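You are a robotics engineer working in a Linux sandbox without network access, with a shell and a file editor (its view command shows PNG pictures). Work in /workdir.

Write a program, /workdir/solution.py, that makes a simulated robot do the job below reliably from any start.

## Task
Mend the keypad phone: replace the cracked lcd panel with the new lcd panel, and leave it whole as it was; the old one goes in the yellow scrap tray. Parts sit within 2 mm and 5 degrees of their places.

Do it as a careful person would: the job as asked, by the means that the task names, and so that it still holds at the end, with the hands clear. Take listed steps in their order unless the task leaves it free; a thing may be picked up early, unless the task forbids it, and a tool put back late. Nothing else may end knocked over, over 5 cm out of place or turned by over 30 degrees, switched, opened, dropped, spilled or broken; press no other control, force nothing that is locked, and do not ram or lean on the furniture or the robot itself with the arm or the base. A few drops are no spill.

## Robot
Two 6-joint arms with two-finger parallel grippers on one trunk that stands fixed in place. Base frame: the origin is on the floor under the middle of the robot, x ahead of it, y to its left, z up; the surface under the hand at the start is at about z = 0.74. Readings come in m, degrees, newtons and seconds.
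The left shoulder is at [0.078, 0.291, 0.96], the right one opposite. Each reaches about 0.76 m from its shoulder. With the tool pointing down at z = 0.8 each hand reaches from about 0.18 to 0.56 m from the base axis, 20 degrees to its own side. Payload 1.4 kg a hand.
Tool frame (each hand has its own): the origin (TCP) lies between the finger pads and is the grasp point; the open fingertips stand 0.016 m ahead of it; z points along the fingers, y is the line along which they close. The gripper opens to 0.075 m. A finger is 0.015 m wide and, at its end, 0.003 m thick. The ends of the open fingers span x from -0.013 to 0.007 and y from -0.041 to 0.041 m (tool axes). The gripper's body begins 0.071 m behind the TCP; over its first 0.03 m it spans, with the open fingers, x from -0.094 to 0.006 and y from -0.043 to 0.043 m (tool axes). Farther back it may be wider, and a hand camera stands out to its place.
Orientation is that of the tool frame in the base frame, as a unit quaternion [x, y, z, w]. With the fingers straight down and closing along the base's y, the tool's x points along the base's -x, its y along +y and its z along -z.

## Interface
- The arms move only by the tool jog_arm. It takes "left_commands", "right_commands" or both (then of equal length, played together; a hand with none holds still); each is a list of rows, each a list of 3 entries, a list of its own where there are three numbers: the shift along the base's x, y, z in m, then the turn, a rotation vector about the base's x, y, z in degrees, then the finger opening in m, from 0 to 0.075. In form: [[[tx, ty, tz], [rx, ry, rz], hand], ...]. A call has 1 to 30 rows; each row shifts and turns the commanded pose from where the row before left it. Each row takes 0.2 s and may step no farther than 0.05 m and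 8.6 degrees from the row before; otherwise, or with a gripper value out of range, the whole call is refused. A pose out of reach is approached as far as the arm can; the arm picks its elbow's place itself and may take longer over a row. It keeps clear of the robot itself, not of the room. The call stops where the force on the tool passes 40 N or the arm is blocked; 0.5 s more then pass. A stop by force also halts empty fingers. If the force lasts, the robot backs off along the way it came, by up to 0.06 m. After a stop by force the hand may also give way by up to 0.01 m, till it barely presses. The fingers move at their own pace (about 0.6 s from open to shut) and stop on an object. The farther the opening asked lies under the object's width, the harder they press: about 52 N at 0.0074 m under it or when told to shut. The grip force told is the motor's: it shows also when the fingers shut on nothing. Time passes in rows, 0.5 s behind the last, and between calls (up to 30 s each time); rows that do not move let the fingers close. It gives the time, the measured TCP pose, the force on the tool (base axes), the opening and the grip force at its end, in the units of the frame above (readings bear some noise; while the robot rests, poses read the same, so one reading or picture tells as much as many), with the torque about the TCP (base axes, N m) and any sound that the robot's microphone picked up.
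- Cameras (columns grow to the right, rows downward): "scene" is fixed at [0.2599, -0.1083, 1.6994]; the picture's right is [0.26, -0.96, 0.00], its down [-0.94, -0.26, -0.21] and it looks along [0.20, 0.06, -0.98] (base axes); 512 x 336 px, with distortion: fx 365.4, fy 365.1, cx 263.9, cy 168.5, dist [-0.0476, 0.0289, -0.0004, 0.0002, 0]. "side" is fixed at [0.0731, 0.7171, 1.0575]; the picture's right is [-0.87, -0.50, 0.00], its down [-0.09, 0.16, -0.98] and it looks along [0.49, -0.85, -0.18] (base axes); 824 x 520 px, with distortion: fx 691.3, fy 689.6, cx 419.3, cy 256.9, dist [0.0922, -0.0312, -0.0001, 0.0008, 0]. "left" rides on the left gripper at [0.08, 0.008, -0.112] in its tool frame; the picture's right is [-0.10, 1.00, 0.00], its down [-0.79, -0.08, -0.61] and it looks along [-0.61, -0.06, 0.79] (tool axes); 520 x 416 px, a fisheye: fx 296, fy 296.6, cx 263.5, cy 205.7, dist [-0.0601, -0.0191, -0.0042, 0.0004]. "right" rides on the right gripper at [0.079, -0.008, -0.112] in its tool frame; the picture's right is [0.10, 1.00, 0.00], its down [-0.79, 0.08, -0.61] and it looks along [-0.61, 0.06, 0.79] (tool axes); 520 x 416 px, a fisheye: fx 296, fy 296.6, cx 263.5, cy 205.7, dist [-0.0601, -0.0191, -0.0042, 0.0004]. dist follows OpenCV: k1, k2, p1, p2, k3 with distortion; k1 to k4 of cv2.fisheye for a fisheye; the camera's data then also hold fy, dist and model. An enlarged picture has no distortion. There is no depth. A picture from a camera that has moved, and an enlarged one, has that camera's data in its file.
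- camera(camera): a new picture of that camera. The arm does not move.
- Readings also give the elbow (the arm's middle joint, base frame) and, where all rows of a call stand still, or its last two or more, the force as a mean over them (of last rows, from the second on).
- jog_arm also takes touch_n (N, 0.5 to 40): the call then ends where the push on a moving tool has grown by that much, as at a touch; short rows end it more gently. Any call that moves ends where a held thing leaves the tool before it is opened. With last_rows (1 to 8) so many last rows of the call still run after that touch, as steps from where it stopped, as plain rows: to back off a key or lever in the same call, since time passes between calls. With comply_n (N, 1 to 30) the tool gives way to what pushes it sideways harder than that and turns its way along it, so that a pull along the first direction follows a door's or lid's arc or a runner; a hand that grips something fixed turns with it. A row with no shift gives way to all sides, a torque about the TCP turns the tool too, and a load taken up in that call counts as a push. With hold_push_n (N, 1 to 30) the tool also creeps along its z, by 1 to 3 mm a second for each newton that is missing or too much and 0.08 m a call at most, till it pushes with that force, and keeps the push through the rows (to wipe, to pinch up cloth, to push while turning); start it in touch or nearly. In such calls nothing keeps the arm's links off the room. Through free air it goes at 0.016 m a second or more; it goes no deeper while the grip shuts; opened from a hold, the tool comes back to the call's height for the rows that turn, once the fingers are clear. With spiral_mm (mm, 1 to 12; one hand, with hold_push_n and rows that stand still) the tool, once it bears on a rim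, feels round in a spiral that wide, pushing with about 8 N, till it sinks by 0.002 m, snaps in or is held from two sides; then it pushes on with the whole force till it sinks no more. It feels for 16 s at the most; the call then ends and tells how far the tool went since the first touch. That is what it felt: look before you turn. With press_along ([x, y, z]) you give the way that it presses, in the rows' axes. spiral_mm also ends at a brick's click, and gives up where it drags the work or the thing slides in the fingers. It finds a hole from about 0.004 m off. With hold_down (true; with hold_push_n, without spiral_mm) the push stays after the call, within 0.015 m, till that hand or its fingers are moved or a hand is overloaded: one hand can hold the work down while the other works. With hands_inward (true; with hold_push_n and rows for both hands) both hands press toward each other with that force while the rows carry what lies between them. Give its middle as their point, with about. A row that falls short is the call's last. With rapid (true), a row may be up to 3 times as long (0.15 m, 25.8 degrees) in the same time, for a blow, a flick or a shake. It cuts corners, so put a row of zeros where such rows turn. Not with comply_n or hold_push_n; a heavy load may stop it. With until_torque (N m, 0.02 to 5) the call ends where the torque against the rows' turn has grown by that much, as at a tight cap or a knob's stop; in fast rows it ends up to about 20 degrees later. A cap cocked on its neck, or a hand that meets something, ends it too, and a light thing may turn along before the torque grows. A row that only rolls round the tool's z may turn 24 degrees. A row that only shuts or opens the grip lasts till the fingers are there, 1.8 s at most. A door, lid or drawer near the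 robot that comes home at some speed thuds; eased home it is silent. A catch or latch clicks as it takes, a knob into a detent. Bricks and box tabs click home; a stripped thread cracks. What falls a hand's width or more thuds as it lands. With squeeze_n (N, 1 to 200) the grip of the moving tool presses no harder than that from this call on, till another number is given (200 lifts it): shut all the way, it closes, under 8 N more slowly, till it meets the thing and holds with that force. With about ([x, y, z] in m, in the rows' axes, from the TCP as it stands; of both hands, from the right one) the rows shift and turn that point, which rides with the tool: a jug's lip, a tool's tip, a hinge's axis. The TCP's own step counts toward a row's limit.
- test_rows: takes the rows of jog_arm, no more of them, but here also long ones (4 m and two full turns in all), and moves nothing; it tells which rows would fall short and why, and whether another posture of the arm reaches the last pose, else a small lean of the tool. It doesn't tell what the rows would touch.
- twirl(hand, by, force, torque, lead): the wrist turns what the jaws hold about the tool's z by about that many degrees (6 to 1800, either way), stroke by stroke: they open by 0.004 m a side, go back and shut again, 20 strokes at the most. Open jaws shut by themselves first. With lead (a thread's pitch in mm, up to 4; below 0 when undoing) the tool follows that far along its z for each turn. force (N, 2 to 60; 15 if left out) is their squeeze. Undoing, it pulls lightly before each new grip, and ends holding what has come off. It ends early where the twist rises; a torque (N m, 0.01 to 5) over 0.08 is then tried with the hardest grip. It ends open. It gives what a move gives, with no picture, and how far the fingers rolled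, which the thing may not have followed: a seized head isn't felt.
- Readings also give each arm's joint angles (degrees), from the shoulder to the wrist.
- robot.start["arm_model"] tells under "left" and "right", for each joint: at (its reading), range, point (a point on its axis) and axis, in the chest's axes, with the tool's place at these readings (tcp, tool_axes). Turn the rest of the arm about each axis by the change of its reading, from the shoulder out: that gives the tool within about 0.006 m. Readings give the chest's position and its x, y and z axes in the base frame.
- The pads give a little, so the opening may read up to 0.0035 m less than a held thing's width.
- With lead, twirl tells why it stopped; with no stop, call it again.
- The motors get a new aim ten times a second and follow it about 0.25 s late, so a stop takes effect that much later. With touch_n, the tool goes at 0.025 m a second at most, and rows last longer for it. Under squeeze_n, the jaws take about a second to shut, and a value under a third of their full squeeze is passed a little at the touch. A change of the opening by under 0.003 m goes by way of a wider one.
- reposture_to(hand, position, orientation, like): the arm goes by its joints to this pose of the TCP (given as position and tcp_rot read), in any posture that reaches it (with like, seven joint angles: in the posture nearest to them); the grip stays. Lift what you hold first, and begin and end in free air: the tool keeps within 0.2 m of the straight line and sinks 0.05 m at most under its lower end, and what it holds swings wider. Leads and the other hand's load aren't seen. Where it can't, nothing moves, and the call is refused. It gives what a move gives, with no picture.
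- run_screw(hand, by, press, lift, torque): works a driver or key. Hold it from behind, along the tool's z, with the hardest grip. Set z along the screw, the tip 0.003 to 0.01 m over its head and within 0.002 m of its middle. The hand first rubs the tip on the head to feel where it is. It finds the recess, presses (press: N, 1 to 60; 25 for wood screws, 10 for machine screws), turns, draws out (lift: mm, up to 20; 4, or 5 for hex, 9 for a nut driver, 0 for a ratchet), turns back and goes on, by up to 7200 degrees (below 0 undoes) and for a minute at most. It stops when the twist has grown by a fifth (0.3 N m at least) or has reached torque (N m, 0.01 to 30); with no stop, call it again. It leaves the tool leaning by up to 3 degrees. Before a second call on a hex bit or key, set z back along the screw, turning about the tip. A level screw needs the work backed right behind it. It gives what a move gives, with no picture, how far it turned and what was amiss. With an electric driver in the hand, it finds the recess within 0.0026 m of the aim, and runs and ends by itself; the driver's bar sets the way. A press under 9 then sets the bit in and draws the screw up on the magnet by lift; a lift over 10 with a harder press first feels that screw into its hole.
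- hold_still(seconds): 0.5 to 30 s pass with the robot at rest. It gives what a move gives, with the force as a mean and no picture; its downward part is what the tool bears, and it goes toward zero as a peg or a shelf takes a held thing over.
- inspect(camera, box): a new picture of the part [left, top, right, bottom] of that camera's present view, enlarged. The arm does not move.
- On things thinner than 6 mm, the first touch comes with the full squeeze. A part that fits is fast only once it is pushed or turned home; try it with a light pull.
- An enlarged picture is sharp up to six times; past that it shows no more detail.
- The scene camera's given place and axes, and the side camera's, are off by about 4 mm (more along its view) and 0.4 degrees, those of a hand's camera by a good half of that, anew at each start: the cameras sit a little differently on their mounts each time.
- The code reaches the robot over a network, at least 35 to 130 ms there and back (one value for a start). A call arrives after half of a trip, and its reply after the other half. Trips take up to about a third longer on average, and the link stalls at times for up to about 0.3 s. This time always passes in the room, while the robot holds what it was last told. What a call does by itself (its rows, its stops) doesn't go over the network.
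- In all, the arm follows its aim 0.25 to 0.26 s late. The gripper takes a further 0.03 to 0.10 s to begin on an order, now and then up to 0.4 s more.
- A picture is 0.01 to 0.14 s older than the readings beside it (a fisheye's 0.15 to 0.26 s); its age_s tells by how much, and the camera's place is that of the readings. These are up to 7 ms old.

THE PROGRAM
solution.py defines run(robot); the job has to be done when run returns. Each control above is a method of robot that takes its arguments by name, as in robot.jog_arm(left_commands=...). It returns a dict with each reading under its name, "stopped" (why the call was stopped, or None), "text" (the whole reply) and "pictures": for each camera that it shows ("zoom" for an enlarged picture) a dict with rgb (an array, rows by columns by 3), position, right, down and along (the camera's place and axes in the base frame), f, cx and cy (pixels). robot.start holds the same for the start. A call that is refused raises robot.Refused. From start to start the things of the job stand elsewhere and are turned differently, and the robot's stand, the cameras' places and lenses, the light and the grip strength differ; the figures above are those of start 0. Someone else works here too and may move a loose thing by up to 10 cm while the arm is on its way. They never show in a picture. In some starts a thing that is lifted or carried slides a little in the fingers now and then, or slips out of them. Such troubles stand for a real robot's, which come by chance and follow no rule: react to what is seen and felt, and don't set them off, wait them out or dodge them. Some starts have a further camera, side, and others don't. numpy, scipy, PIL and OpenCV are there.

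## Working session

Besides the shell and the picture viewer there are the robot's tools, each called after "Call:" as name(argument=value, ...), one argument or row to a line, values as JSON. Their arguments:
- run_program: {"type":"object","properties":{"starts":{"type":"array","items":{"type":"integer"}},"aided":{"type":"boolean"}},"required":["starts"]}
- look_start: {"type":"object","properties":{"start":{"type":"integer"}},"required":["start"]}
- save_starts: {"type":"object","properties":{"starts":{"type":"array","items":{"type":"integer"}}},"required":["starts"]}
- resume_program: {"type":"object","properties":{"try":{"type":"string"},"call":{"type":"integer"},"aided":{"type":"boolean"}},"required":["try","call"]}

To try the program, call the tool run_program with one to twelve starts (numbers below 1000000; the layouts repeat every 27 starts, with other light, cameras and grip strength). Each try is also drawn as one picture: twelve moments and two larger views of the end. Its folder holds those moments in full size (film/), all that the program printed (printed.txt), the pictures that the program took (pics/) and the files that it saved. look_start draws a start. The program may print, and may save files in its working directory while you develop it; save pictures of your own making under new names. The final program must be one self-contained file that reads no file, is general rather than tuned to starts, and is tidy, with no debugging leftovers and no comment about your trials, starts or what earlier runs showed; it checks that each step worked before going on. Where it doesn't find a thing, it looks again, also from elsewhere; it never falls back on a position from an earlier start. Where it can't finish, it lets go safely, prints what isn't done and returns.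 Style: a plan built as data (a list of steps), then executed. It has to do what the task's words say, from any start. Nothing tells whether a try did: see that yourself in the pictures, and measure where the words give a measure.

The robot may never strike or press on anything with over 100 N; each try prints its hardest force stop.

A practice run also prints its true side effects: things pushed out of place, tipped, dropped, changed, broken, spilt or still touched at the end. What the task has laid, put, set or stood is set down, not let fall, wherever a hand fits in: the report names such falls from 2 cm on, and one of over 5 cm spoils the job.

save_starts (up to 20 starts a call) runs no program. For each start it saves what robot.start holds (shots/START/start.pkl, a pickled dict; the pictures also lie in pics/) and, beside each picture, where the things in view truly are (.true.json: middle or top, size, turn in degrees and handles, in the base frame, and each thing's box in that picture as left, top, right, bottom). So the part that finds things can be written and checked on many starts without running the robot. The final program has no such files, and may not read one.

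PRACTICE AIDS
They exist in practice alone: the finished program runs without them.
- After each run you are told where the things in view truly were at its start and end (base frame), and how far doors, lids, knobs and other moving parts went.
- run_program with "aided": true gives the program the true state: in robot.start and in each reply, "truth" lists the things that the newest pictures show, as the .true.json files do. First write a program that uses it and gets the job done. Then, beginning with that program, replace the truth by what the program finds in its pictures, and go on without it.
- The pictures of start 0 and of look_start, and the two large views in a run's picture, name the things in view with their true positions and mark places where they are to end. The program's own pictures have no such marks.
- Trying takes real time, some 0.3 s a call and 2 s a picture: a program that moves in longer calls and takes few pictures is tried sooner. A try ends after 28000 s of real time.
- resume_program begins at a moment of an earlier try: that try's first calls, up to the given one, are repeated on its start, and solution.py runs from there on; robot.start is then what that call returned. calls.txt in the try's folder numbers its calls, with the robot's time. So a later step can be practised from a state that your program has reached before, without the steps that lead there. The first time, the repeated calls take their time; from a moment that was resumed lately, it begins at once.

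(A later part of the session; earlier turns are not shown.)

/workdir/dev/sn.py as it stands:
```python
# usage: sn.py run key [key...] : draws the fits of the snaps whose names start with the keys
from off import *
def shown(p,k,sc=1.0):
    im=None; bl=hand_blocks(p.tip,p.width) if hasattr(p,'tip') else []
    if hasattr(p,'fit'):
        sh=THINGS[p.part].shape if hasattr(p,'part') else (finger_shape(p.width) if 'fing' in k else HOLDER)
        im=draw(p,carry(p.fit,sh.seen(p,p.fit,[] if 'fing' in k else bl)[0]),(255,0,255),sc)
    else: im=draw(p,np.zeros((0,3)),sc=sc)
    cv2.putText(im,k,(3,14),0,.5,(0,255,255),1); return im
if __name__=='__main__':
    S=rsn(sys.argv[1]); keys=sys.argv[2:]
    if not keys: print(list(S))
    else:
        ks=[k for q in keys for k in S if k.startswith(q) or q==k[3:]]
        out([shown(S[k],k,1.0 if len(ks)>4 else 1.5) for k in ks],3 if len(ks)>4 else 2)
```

View /workdir/v/m.jpg

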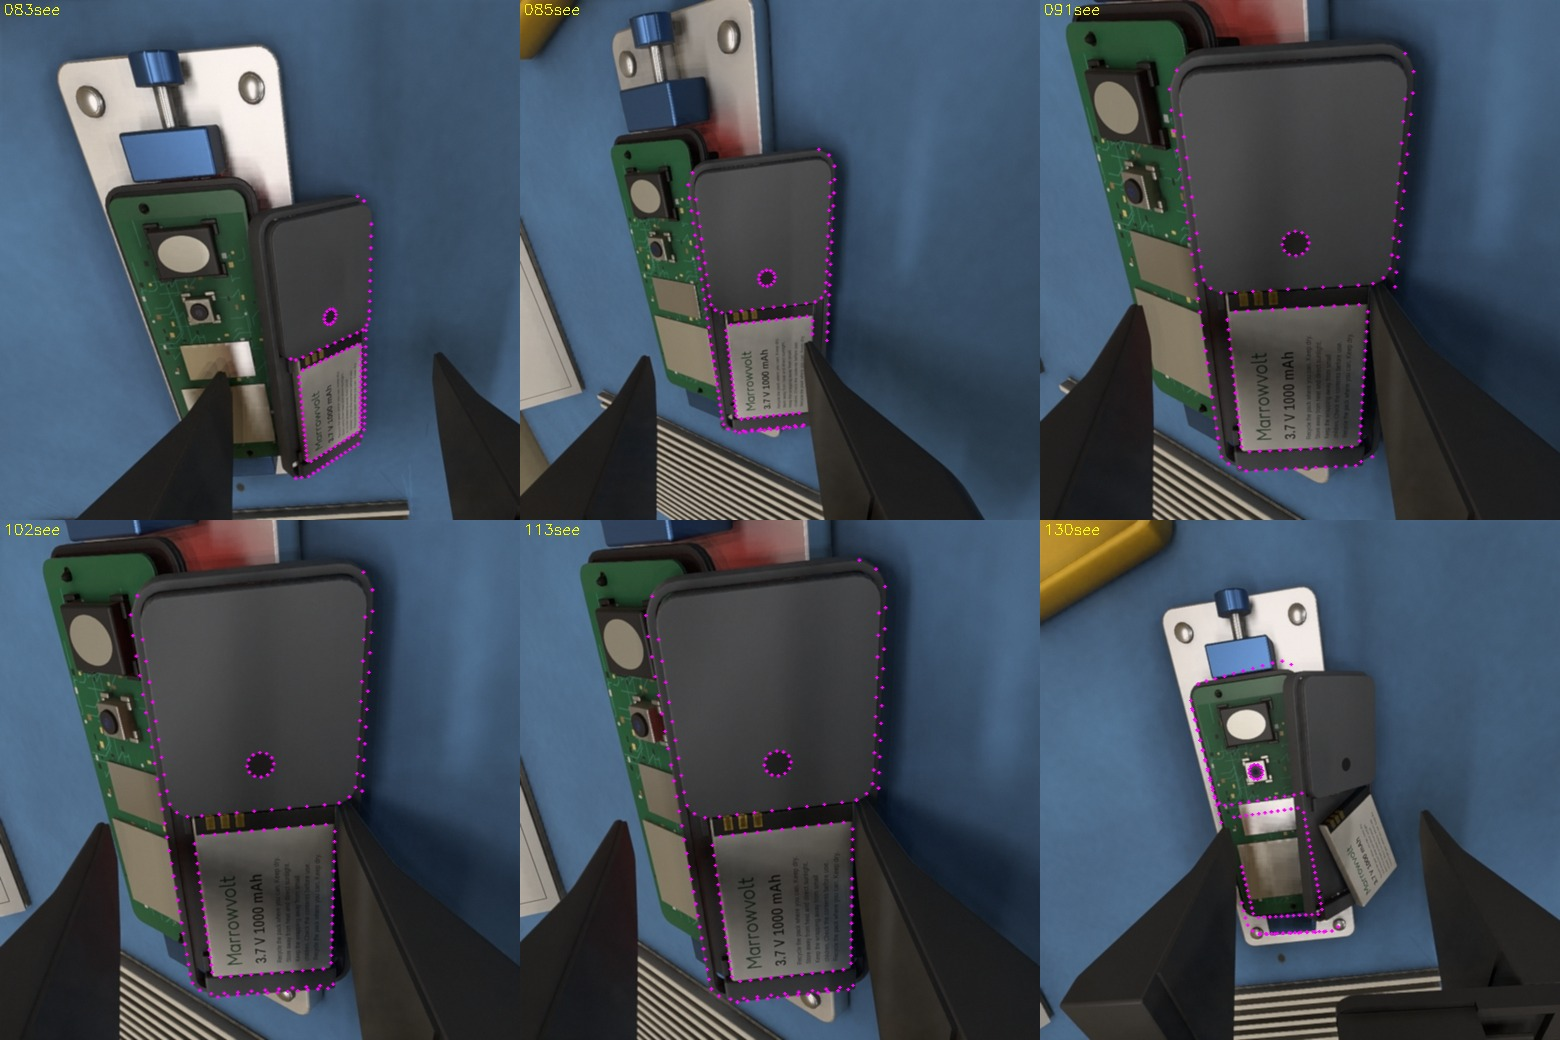

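```bash
cd /workdir; cat src/a_geom.py src/c_shapes.py; sed -n 1,254p src/b_vision.py | grep -n "^def \|^class \|    def " ; cat dev/e20.py dev/ehead.py
```

```text
import itertools
import time
from dataclasses import dataclass, replace

import cv2
import numpy as np
from scipy.ndimage import gaussian_filter1d
from scipy.spatial.transform import Rotation

cv2.setNumThreads(1)


# ---------------------------------------------------------------- geometry (mm, 4 x 4 poses)

def turn(vector):
    """Rotation matrix of a rotation vector in degrees."""
    return cv2.Rodrigues(np.radians(np.asarray(vector, float)))[0]


def turn_of(matrix):
    return np.degrees(Rotation.from_matrix(matrix[:3, :3]).as_rotvec())


def frame(place=(0, 0, 0), axes=None):
    pose = np.eye(4)
    pose[:3, 3] = place
    if axes is not None:
        pose[:3, :3] = axes
    return pose


def shift(x=0.0, y=0.0, z=0.0):
    return frame((x, y, z))


def spin(x=0.0, y=0.0, z=0.0):
    return frame(axes=turn((x, y, z)))


def nudged(step):
    return frame(step[:3], turn(step[3:]))


def inverse(pose):
    return frame(-pose[:3, :3].T @ pose[:3, 3], pose[:3, :3].T)


def carry(pose, points):
    return np.asarray(points, float) @ pose[:3, :3].T + pose[:3, 3]


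def gap(goal, pose):
    """The shift and the turn, in the outer axes, that lead from pose to goal."""
    return np.r_[goal[:3, 3] - pose[:3, 3], turn_of(goal[:3, :3] @ pose[:3, :3].T)]


def moved(pose, step):
    return frame(pose[:3, 3] + step[:3], turn(step[3:]) @ pose[:3, :3])


def heading(pose):
    return np.degrees(np.arctan2(pose[1, 0], pose[0, 0]))


def tilt(pose):
    return np.degrees(np.arccos(np.clip(pose[2, 2], -1, 1)))


def level(pose):
    return frame(pose[:3, 3], turn((0, 0, heading(pose))))


def squared(axes):
    u, _, v = np.linalg.svd(np.array(axes, float))
    return u @ v


def pointing(place, azimuth, lean):
    """Fingers down, the tool's x toward azimuth, the fingertips tipped that way by lean."""
    return frame(place, turn((0, 0, azimuth)) @ np.diag([1.0, -1, -1]) @ turn((0, lean, 0)))


def corners(low, high):
    return np.array(list(itertools.product(*zip(low, high))), float)


# ---------------------------------------------------------------- shapes (mm)
# The holder's frame stands on the bench under the middle of the phone: x across it, y toward the keypad end.

HOLDER = Shape(rectangle((-33.55, 33.55), (-87.55, 87.55), 8, 5.8, 5, slack=0.5)
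               + rectangle((-13, 13), (-70, -58), 25.9, pitch=2.5, sides="swe")
               + rectangle((-13, 13), (58, 70), 25.9, pitch=2.5, sides="nwe")
               + circle(-25, -78, 9.8, 4) + circle(25, -78, 9.8, 4) + circle(-25, 78, 9.8, 4) + circle(25, 78, 9.8, 4),
               [((-24.3, -57.3, 23), (24.3, 57.3, 26.5)), ((-12.8, -69.8, 9), (12.8, 69.8, 25.5)), ((-7, -88, 12), (7, -70, 28)),
                ((-33, -87, 0), (33, 87, 7.5))])
OPEN_FRONT = Shape(rectangle((-17.97, 17.97), (4.16, 46.16), 27.95, slack=0.2) + rectangle((-24, 24), (-57, 57), 26.4, 7.3, slack=0.05))

# A loose thing's frame lies in the middle of its underside.
COVER_SHAPE = Shape(rectangle((-24, 24), (-57, 57), 5.55, 7.3) + circle(0, -18.78, 5.55, 4.7, 16)
                    + rectangle((-7, 7), (-42.9, -32.65), 5.55, pitch=1.8, sides="ns", slack=1)
                    + rectangle((-17, 17), (-56.5, 0), 5.55, sides="s", slack=1), [((-24, -57, 0), (24, 57, 5.4))])
BATTERY = rectangle((-17.05, 17.05), (-1.9, 46.2), 11, pitch=3, slack=1)
LOUDSPEAKER = ellipse(0, -38, 5.2, 8.05, 5.55, 20)
CAMERA_MODULE = circle(0, -19, 7, 3, 16) + rectangle((-4.2, 4.2), (-23.2, -14.8), 5.4, pitch=1.5, slack=0.3)
HOUSING_SHAPE = Shape(rectangle((-24, 24), (-57, 57), 7.2, 7.3) + rectangle((-21.7, 21.7), (-55, -7.4), 11.2, 5.2, sides="nwe")
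                      + circle(0, -18.95, 11.2, 2.96) + BATTERY + rectangle((-18.7, 18.7), (46.3, 55.3), 10.1, pitch=3, sides="n"),
                      [((-23.8, -56.8, 0), (23.8, 56.8, 7)), ((-21.5, -54.8, 6), (21.5, -7.7, 10.9)), ((-16.8, -8, 6), (16.8, 54, 10))])
BOARD_SHAPE = Shape(rectangle((-21.2, 21.2), (-54.4, 54.4), 1, 4.5, slack=0.3)
                    + rectangle((-14.05, 11.9), (-4.7, 10.15), 2, pitch=2.5, slack=0.3)
                    + rectangle((-17.05, 16.8), (14.3, 44.1), 2, pitch=3, slack=0.3) + LOUDSPEAKER,
                    [((-21.2, -54.4, -0.2), (21.2, 54.4, 0.8)), ((-9.5, -45, 0), (9.5, -31, 4.9)), ((-3.8, -22.8, 0), (3.8, -15.2, 5.1))])
PANEL_SHAPE = Shape(rectangle((-17.52, 17.52), (-23, 23), 3.1, pitch=2.5) + foot((-17.5, 17.5), (-23, 23), 0, pitch=4)
                    + rectangle((-17.52, 17.52), (-23, 23), 3.1, pitch=4, sides="s", slack=1)
                    + rectangle((-10, 10), (11, 23), 3.2, pitch=2, sides="swe", slack=1), [((-17.5, -23, 0), (17.5, 23, 3))])
GREEN_DOT = Shape(circle(0, -10.57, 3.2, 6, 28))
TRAY_SHAPE = Shape(rectangle((-45, 45), (-55, 55), 24, 10, 50) + rectangle((-45, 45), (-55, 55), 0, 10, 50),
                   [((-45, -55, 0), (45, 55, 4)), ((-45, -55, 0), (-38, 55, 24)), ((38, -55, 0), (45, 55, 24)),
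                    ((-45, -55, 0), (45, -48, 24)), ((-45, 48, 0), (45, 55, 24))])

# A finger's outline as its hand's camera sees it: (tool x, distance outside the opening, tool z), from the tool's end.
FINGER_LINES = (((4.0, 0.18, 0), (-3.0, 0.18, 0), 4), ((-7.7, 0.18, -3.25), (-16.7, 0.15, -13.5), 8),
                ((6.35, 3.15, -3.15), (6.25, 7.2, -26), 10), ((6.4, 8.7, -30.9), (6.5, 12.9, -41.1), 8),
                ((6.1, 1.2, -0.2), (6.1, 2.0, -0.2), 3))
TCP_TO_TIP = shift(z=16)


def finger_shape(opening):
    points, along = [], []
    for side, (start, end, count) in itertools.product((-1, 1), FINGER_LINES):
        start, end = (np.array([x, side * (opening / 2 + out), z]) for x, out, z in (start, end))
        points += list(np.linspace(start, end, count))
        along += [(end - start) / np.linalg.norm(end - start)] * count
    return Shape(Outline(points, along, np.zeros((len(points), 3)), 1.0))


def finger_hull(shut, opening):
    """Points on the fingers' skin while they close from opening to shut."""
    return np.array([(x, side * y, z) for z, back, thick in ((0, -3, 2), (-4, -8, 3), (-13, -17, 5), (-26, -27, 7), (-41, -42, 13))
                     for x in np.linspace(back, 6, 6) for y in np.linspace(shut / 2 + 3, opening / 2 + thick, 4) for side in (-1, 1)])


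def hand_blocks(tip, opening):
    """Boxes round the fingers and the gripper's body."""
    blocks = [(tip, (-110, -60, -130), (9, 60, -72))]
    for side, (back, thick, low, high) in itertools.product(
            (-1, 1), ((-12, 5, -7, 1), (-21, 7, -17, -7), (-33, 10, -30, -17), (-55, 16, -45, -30), (-95, 26, -75, -45))):
        ys = sorted((side * (opening / 2 - 0.7), side * (opening / 2 + thick)))
        blocks.append((tip, (back, ys[0], low), (7.5, ys[1], high)))
    return blocks


3:class Picture:
4:    def __init__(self, data, pose=None):
13:    def pixels(self, seen):
26:    def project(self, points):
29:    def holds(self, pixels, margin=3):
32:    def sample(self, pixels):
36:    def box_round(self, points, margin, least=0):
44:class Outline:
47:    def __init__(self, points, along, outward, slack):
51:    def __add__(self, other):
54:    def at(self, pose):
59:def flat_outline(points, outward, z, slack):
64:def rectangle(xs, ys, z, radius=0.0, pitch=4.0, sides="nsew", slack=0.1):
85:def foot(xs, ys, z, radius=0.0, pitch=4.0):
91:def ellipse(x, y, z, a, b, count=12):
98:def circle(x, y, z, radius, count=12):
102:def screened(eye, points, blocks):
114:def find_edges(picture, pixels, normals, reach):
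130:class Shape:
133:    def __init__(self, outline, boxes=()):
136:    def __add__(self, other):
139:    def behind(self, others):
142:    def at(self, pose):
146:    def blocks(self, pose):
149:    def seen(self, picture, pose, blocks):
162:class Fit:
172:def track(picture, shape, pose, reaches=(12, 8, 5, 3, 2, 2), blocks=(), doubt=LOOSE, prior=None):
184:        def misfit(trial):
201:def edge_field(picture, blur):
209:def sweep(picture, shape, poses, span, blocks=(), keep=4):
230:def about(pose, turns=(0,), lifts=(0,)):
234:def locate(picture, shape, guesses, span, blocks=(), doubt=LOOSE, keep=4, enough=0.85):
246:def refit(picture, shape, pose, blocks, doubt, span):
def main(robot):
    job=robot.job=Job(robot); seed=int(job.scene.rgb.sum())%100003; rng=np.random.default_rng(seed)
    hit={COVER:rng.choice([1,2,9]),HOUSING:rng.choice([1,2,9]),BOARD:rng.choice([1,2,9]),OLD_PANEL:rng.choice([1,2,9,9]),NEW_PANEL:rng.choice([1,2,9])}
    trace('HITS',{k.name:int(v) for k,v in hit.items()})
    dropping(job,lambda part,n,rng: rng.uniform(0.05,1.0) if n==hit[part] else None)
    steps(job)
def run(robot):
    import traceback
    rec=Recorder(robot)
    try: main(rec)
    except Exception as e: trace('CRASH',traceback.format_exc()); print('CRASH',repr(e)[:200])
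    save_all(rec)
```

```bash
cd /workdir; grep -av "^search\|^  outline" runs/070_start78/trace.txt | sed -n 1,22p | cut -c1-220; grep -av "^search\|^  outline" runs/070_start78/trace.txt | awk '/^FIT new/{c++} c==1' | head -60 | cut -c1-220
```

```text
===== find the phone, the scrap tray and the new panel n 0
fingers left 1.0 [-1.58 -2.05  2.97  0.08  0.00 -0.04]
fingers right 0.98 [ 0.59  2.06 -2.47  0.00  0.04 -0.03]
  sync right 0.89 159 [ 0.67 -9.08 -1.42  0.65  2.35 -0.32]
  wide 0.78 134 0.78 135
  sync left 0.78 135 [-0.99 -0.88 -3.82  0.26  2.75  3.08]
===== take off the cover n 15
direct 2.0 left (270, 0)
PICK cover left (270, 0) n 15
  sync left 0.88 140 [-0.60  0.71 -0.47  0.52 -0.09  0.03]
  see cover 0.86 91 moved [ 0.00 -0.07  0.96  0.86  4.75  0.14] at [530.54  36.02 774.96] tilt 4.83 seat [ 0.00 -0.07  0.96  0.86  4.75  0.14]
TROUBLE take off the cover the cover lies badly for that grip n 17
direct 1.85 left (270, 10)
PICK cover left (270, 10) n 19
  sync left 0.92 153 [-0.06  2.31 -1.66  0.37 -0.19  0.28]
  see cover 0.82 95 moved [ 0.07 -0.01 -1.91 -0.34 -4.57 -0.23] at [530.61  36.01 773.05] tilt 0.55 seat [ 0.07 -0.08 -0.95  0.52  0.18 -0.06]
  sync left 0.86 141 [-0.16 -0.84  1.56 -0.06  0.04 -0.16]
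  see cover 0.88 102 moved [ 0.06  0.02  0.08 -0.10 -0.04  0.05] at [530.67  36.03 773.13] tilt 0.44 seat [ 0.13 -0.06 -0.87  0.42  0.14 -0.01]
  lined [1.69 0.70 0.20 0.04 0.00 0.06] n 26
  sync left 0.84 135 [ 0.36 -0.66 -0.11  0.02 -0.09 -0.06]
  see cover 0.79 92 moved [-0.23 -0.19  1.75  0.11  5.79  0.05] at [530.44  35.84 774.89] tilt 5.95 seat [-0.10 -0.25  0.89  0.53  5.93  0.02]
  lined [-0.64  1.53  1.56 -1.58 -0.25 -0.05] n 37
FIT new panel n 192
  load new panel 0.98 88 w 34.1 moved [-0.01 -0.13  0.27 -0.17 -0.19 -0.01] held [ 0.05  0.28  0.44 -4.58  0.24  0.15]
  sync left 0.93 136 [-1.07 -0.73 -2.13  0.18  0.02 -0.14]
  seat [-1.74 -0.67 18.27  0.10  0.03 -0.32]
  lined [-0.01  0.58  0.97  0.33  0.28 -0.05] n 199
  sync left 0.95 132 [ 0.33  0.83 -0.09 -0.06 -0.07  0.20]
  seat [ 3.53  2.08  5.85  2.38 -2.23  0.15]
  lined [-0.28  0.31  0.88  0.21  0.27 -0.01] n 201
  sync left 0.93 122 [-0.24 -0.15 -0.04 -0.01 -0.01 -0.12]
  seat [ 2.70  0.83  5.82  2.41 -2.30 -0.13]
   land 3 3 z 767.72 ahead [ 0.04  2.59 -0.05  0.05  0.08  0.01] lag 1.93 push 0.76 F [1.6, 0.7, 4.6]
  load new panel 0.98 88 w 34.1 moved [-0.00  0.05 -0.01  0.19  0.17  0.05] held [ 0.05  0.23  0.45 -4.77  0.07  0.11]
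  sync left 0.96 108 [ 0.23 -0.29  0.79 -0.18  0.10  0.08]
  home? [-0.26 -0.27  0.09 -0.28 -0.31  1.87 -0.27 -0.29  0.80 -0.28 -0.32  2.58]
  load new panel 0.96 86 w 34.1 moved [-0.02 -0.10  0.12 -0.34  0.14 -0.03] held [ 0.07  0.33  0.33 -4.43 -0.07  0.13]
  sync left 0.94 131 [ 0.05 -0.21 -0.09  0.08  0.11 -0.00]
  seat [-0.66 -0.23 10.97  2.06 -1.00 -0.10]
  lined [ 0.34 -0.43  0.43  0.43  0.44 -0.02] n 213
  sync left 0.93 120 [ 0.15 -0.24  0.19 -0.05 -0.05  0.09]
  seat [ 2.36  1.33  5.54  2.54 -2.12  0.06]
   land 3 3 z 767.4 ahead [-0.07  2.65 -0.22  0.19  0.01 -0.09] lag 1.89 push 0.76 F [-3.6, 1.9, 3.2]
  load new panel 1.0 90 w 34.1 moved [ 0.03  0.15 -0.17  0.26 -0.14  0.01] held [ 0.04  0.19  0.51 -4.68  0.07  0.13]
  sync left 0.96 110 [ 0.27  0.33  0.41 -0.20  0.09 -0.00]
  home? [-0.31  1.01  0.28 -0.52  0.96  2.29 -0.32  1.14  1.13 -0.53  1.09  3.15]
  load new panel 0.97 87 w 34.1 moved [-0.02 -0.13  0.15 -0.17 -0.07 -0.05] held [ 0.06  0.31  0.35 -4.51  0.14  0.17]
  sync left 0.93 122 [-0.21  0.49 -0.52  0.12  0.24 -0.06]
  seat [-3.09  2.21  6.18  2.87 -0.69  0.13]
  lined [-0.50 -0.59 -0.08  0.50  0.31  0.03] n 224
  sync left 0.91 107 [-0.08 -0.57  0.37 -0.19 -0.17 -0.05]
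  seat [ 2.00  0.14  5.24  2.27 -2.16 -0.03]
  lined [ 0.08  0.13  0.21  0.20  0.29 -0.14] n 227
  sync left 0.91 111 [-0.47 -0.59  0.07 -0.05 -0.06 -0.04]
  seat [ 2.32  0.72  5.25  2.40 -2.36 -0.18]
   land 3 3 z 767.2 ahead [ 0.02  2.70 -0.09  0.11  0.11 -0.03] lag 2.01 push 0.76 F [-2.6, 0.1, 3.9]
  load new panel 0.98 88 w 34.1 moved [ 0.01  0.09 -0.08  0.20  0.06  0.05] held [ 0.05  0.23  0.44 -4.72  0.07  0.13]
  sync left 0.96 109 [ 0.39 -0.14  0.53 -0.11  0.09  0.10]
  home? [-0.11  0.14  0.39 -0.15  0.10  2.24 -0.12  0.13  1.23 -0.16  0.09  3.08]
  load new panel 0.98 88 w 34.1 moved [-0.01 -0.08  0.09 -0.26 -0.11 -0.04] held [ 0.06  0.30  0.35 -4.46  0.19  0.17]
  sync left 0.96 130 [0.25 0.08 0.08 0.16 0.03 0.09]
  seat [ 0.03 -0.09 11.68  2.15 -1.71 -0.03]
  lined [ 0.59 -0.18 -0.51  0.33  0.43  0.10] n 241
  sync left 0.93 117 [ 0.17  0.10  0.16 -0.06 -0.15 -0.07]
  seat [ 2.68  1.89  4.58  2.53 -2.31  0.03]
   land 3 3 z 767.07 ahead [ 0.01  2.66 -0.01  0.08  0.09  0.01] lag 1.95 push 0.76 F [-2.3, 0.8, 3.5]
  load new panel 1.0 90 w 34.1 moved [ 0.02  0.13 -0.06 -0.14  0.12 -0.01] held [ 0.04  0.17  0.41 -4.32  0.06  0.18]
  sync left 0.96 108 [-0.13 -0.01  0.21 -0.15  0.15  0.11]
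  home? [ 0.17  1.30  0.75 -0.01  1.27  2.39  0.16  1.41  1.54 -0.02  1.38  3.18]
TROUBLE fit the new panel the new panel does not go into its seat n 247
SET DOWN new panel [350.00   0.00 740.00] n 250
  load new panel 1.0 90 w 34.1 moved [-0.03  0.02 -0.06  0.18 -0.14  0.06] held [ 0.03  0.22  0.48 -4.29 -0.16  0.12]
   land 10.28 10.28 z 741.3 ahead [-0.07  2.60 -0.06 -0.00  0.02  0.00] lag 1.63 push 0.87 F [-1.6, -0.3, 5.6]
  see new panel 0.93 104 moved [ 0.24 -0.13  1.96 -0.17 -0.14 -0.08] at [349.98   0.64 741.96] tilt 0.22 seat 
TIDY new panel [-180.50  -35.70    1.96] [   0.09   -0.27 -135.95] left (270, 5) crowding 0 n 262
direct 2.0 left (270, 5)
PICK new panel left (270, 5) n 262
  see new panel 0.95 106 moved [-0.13 -0.09 -0.14 -0.01  0.15 -0.02] at [349.85   0.55 741.81] tilt 0.18 seat 
  see new panel 1.0 112 moved [ 0.40 -0.41 -0.24  0.15 -0.12  0.08] at [350.24   0.15 741.58] tilt 0.12 seat 
  lined [-0.27 -0.17 -0.10 -0.03  0.63  0.03] n 271
  see new panel 1.0 112 moved [ 0.51 -0.06  0.06 -0.06 -0.09 -0.01] at [350.75   0.08 741.63] tilt 0.22 seat 
   land 8 8 z 741.3 ahead [-0.05  3.07 -0.02 -0.00  0.09 -0.08] lag 1.73 push 1.44 F [-1.7, 2.1, 5.7]
```

```bash
cd /workdir/dev; python3 sn.py 070_start78 017see 021see 027see 038see; cd ..; for d in runs/068* runs/070*; do grep -a "^  see cover.*seat \[" $d/trace.txt | awk -v d=$(basename $d) '{for(i=1;i<=NF;i++) if($i=="tilt") printf "%s ", $(i+1)} END{print d}'; done
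```

```text
0.16 0.34 0.11 0.37 068_start64
0.16 0.33 0.45 0.23 068_start65
0.36 0.19 0.19 0.22 068_start66
0.09 0.26 0.36 0.22 068_start67
0.18 0.16 0.13 0.1 068_start68
0.15 0.18 0.26 0.18 068_start69
0.14 0.56 0.31 0.26 068_start70
0.29 0.16 0.18 0.11 068_start71
0.51 0.47 0.44 0.37 068_start72
0.28 0.32 0.21 0.31 068_start73
0.2 0.35 0.24 0.27 068_start74
0.25 0.29 0.23 0.04 068_start75
0.08 0.2 0.14 0.42 070_start76
0.12 0.37 0.4 0.33 070_start77
4.83 0.55 0.44 5.95 0.42 0.31 0.32 0.7 070_start78
0.32 0.19 0.15 0.11 070_start79
0.19 0.23 0.18 0.11 070_start80
0.61 0.4 0.43 0.5 070_start81
0.46 0.35 0.25 0.29 070_start82
0.09 0.12 0.21 0.1 070_start83
0.29 0.55 0.72 0.72 070_start84
0.17 0.24 0.34 0.27 0.3 070_start85
1.65 0.65 0.49 0.38 070_start86
0.22 0.32 0.31 1.2 1.05 070_start87
```

View /workdir/v/m.jpg

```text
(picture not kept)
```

```bash
cd /workdir; sed -n 100,254p src/b_vision.py
```

```text
def screened(eye, points, blocks):
    """Which points lie behind one of the blocks (pose, low corner, high corner) as seen from eye."""
    hidden = np.zeros(len(points), bool)
    for pose, low, high in blocks:
        start = carry(inverse(pose), points)
        way = carry(inverse(pose), eye) - start + 1e-9
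        near, far = (low - start) / way, (high - start) / way
        enter, leave = np.minimum(near, far).max(1), np.maximum(near, far).min(1)
        hidden |= (enter < leave) & (enter > 0.002) & (enter < 1)
    return hidden


def find_edges(picture, pixels, normals, reach):
    """How far along each normal the likeliest colour edge lies, and how strong it is."""
    steps = np.arange(-reach - 2, reach + 2.01, 0.25)
    line = pixels[:, None] + normals[:, None] * steps[None, :, None]
    across = normals[:, None, ::-1] * (-1.5, 1.5)
    profile = sum(picture.sample(line + k * across) for k in (-1, 0, 1)) / 3
    slope = 4 * np.linalg.norm(gaussian_filter1d(profile, 2.5, axis=1, order=1), axis=2)
    peak = np.zeros(slope.shape, bool)
    peak[:, 8:-8] = (slope[:, 8:-8] >= slope[:, 7:-9]) & (slope[:, 8:-8] > slope[:, 9:-7])
    best = np.clip((peak * np.sqrt(slope) * np.exp(-0.5 * (steps / reach) ** 2)).argmax(1), 1, len(steps) - 2)
    rows = np.arange(len(pixels))
    before, at, after = (slope[rows, best + k] for k in (-1, 0, 1))
    between = np.clip(0.5 * (before - after) / np.minimum(before - 2 * at + after, -1e-6), -1, 1)
    return steps[best] + 0.25 * between, at * peak[rows, best]


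class Shape:
    """An outline and the boxes (low corner, high corner) of the same thing that can hide parts of it."""

    def __init__(self, outline, boxes=()):
        self.outline, self.boxes = outline, list(boxes)

    def __add__(self, other):
        return Shape(self.outline + other.outline, self.boxes + other.boxes)

    def behind(self, others):
        return Shape(self.outline, self.boxes + [box for other in others for box in other.boxes])

    def at(self, pose):
        """The shape after a shift."""
        return Shape(self.outline.at(pose), [carry(pose, box) for box in self.boxes])

    def blocks(self, pose):
        return [(pose, low, high) for low, high in self.boxes]

    def seen(self, picture, pose, blocks):
        """The outline's points that show in the picture, their pixels and the edges' normals there."""
        placed, eye = self.outline.at(pose), picture.pose[:3, 3]
        sight = eye - placed.points
        facing = (sight * placed.outward).sum(1) / np.linalg.norm(sight, axis=1)
        pixels = picture.project(placed.points)
        shown = (facing < placed.slack) & picture.holds(pixels) & ~screened(eye, placed.points, [*blocks, *self.blocks(pose)])
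        tangents = picture.project(placed.points + 0.05 * placed.along) - pixels
        normals = tangents[:, ::-1] * (1, -1) / (np.linalg.norm(tangents, axis=1)[:, None] + 1e-9)
        return self.outline.points[shown], pixels[shown], normals[shown]


@dataclass
class Fit:
    """A pose, and the share and count of outline points that lie on edges there."""
    pose: np.ndarray
    share: float = 0.0
    count: int = 0


LOOSE = (30, 30, 30, 15, 15, 15)


def track(picture, shape, pose, reaches=(12, 8, 5, 3, 2, 2), blocks=(), doubt=LOOSE, prior=None):
    """Fits a shape to the picture's edges, starting from pose. doubt is how far it may be from prior."""
    prior = pose if prior is None else prior
    view = inverse(picture.pose)
    firmness = 0.5 / np.array(doubt, float)
    for reach in reaches:
        points, pixels, normals = shape.seen(picture, pose, blocks)
        if len(points) < 8:
            return Fit(pose)
        offsets, strength = find_edges(picture, pixels, normals, reach)
        edges = pixels + normals * offsets[:, None]

        def misfit(trial):
            return ((picture.pixels(carry(view @ trial, points)) - edges) * normals).sum(1)

        errors = misfit(pose)
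        slopes = np.array([(misfit(pose @ nudged(0.01 * axis)) - errors) / 0.01 for axis in np.eye(6)]).T
        away = inverse(prior) @ pose
        away = np.r_[away[:3, 3], turn_of(away)]
        step = np.zeros(6)
        for scale in np.geomspace(reach, max(0.3, reach / 6), 6):
            weights = (strength > 3) / (1 + ((errors + slopes @ step) / scale) ** 2)
            normal = slopes.T @ (slopes * weights[:, None]) + np.diag(firmness ** 2)
            step = -np.linalg.solve(normal, slopes.T @ (weights * errors) + firmness ** 2 * away)
        pose = pose @ nudged(step)
    good = (np.abs(misfit(pose)) < 0.7) & (strength > 3)
    return Fit(pose, good.mean(), good.sum())


def edge_field(picture, blur):
    """For each pixel, the cosine and sine of twice the edge normal's angle, scaled by how clear the edge is."""
    image = cv2.GaussianBlur(picture.rgb, (0, 0), 1.0)
    gx, gy = (cv2.Sobel(image, -1, *order, scale=1 / 8) for order in ((1, 0), (0, 1)))
    xx, yy, xy = ((a * b).sum(2) for a, b in ((gx, gx), (gy, gy), (gx, gy)))
    return cv2.GaussianBlur(np.dstack([xx - yy, 2 * xy]) / (xx + yy + 25)[..., None], (0, 0), blur)


def sweep(picture, shape, poses, span, blocks=(), keep=4):
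    """The level shifts of the poses, up to span, that lay the outline best on the picture's edges."""
    scale = picture.focal[0] / np.linalg.norm(poses[0][:3, 3] - picture.pose[:3, 3])
    pitch = max(3 / scale, span / 20)
    field = edge_field(picture, 0.7 * pitch * scale)
    steps = np.arange(-round(span / pitch), round(span / pitch) + 1) * pitch
    shifts = np.array([(x, y, 0) for x in steps for y in steps])
    found = []
    for pose in poses:
        points, _, normals = shape.seen(picture, pose, blocks)
        if len(points) < 8:
            continue
        pixels = picture.project((carry(pose, points) + shifts[:, None]).reshape(-1, 3)).reshape(len(shifts), -1, 2)
        values = cv2.remap(field, *np.moveaxis(pixels.astype(np.float32), 2, 0), cv2.INTER_LINEAR)
        doubled = np.c_[normals[:, 0] ** 2 - normals[:, 1] ** 2, 2 * normals[:, 0] * normals[:, 1]]
        scores = (values * doubled).sum(2).mean(1).reshape(len(steps), -1).astype(np.float32)
        peaks = np.flatnonzero(scores >= cv2.dilate(scores, np.ones((3, 3))))
        found += [(scores.flat[peak], shift(*shifts[peak]) @ pose) for peak in peaks]
    return [pose for _, pose in sorted(found, key=lambda item: -item[0])[:keep]]


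def about(pose, turns=(0,), lifts=(0,)):
    return [shift(z=lift) @ pose @ spin(z=angle) for angle in turns for lift in lifts]


def locate(picture, shape, guesses, span, blocks=(), doubt=LOOSE, keep=4, enough=0.85):
    """The best fit of a shape within span of one of the guessed poses."""
    best = Fit(guesses[0])
    for guess, reaches in itertools.product(sweep(picture, shape, guesses, span, blocks, keep), ((5, 3), (12, 8, 5, 3))):
        fit = track(picture, shape, guess, reaches + (3, 2, 2), blocks, doubt)
        if fit.count > best.count:
            best = fit
        if best.share > enough:
            break
    return best


def refit(picture, shape, pose, blocks, doubt, span):
    """The fit of a shape that should be very near pose, but may have slid within span."""
    fit = max((track(picture, shape, pose, reaches + (3, 3, 2, 2), blocks, doubt) for reaches in ((5,), (12, 8, 5))), key=lambda each: each.share)
    if fit.share > 0.8:
        return fit
    wide = locate(picture, shape, about(pose, (0, -5, 5), (0, -3)), span, blocks, 4 * np.array(doubt), keep=6)
    return max(fit, wide, key=lambda each: each.share)
```

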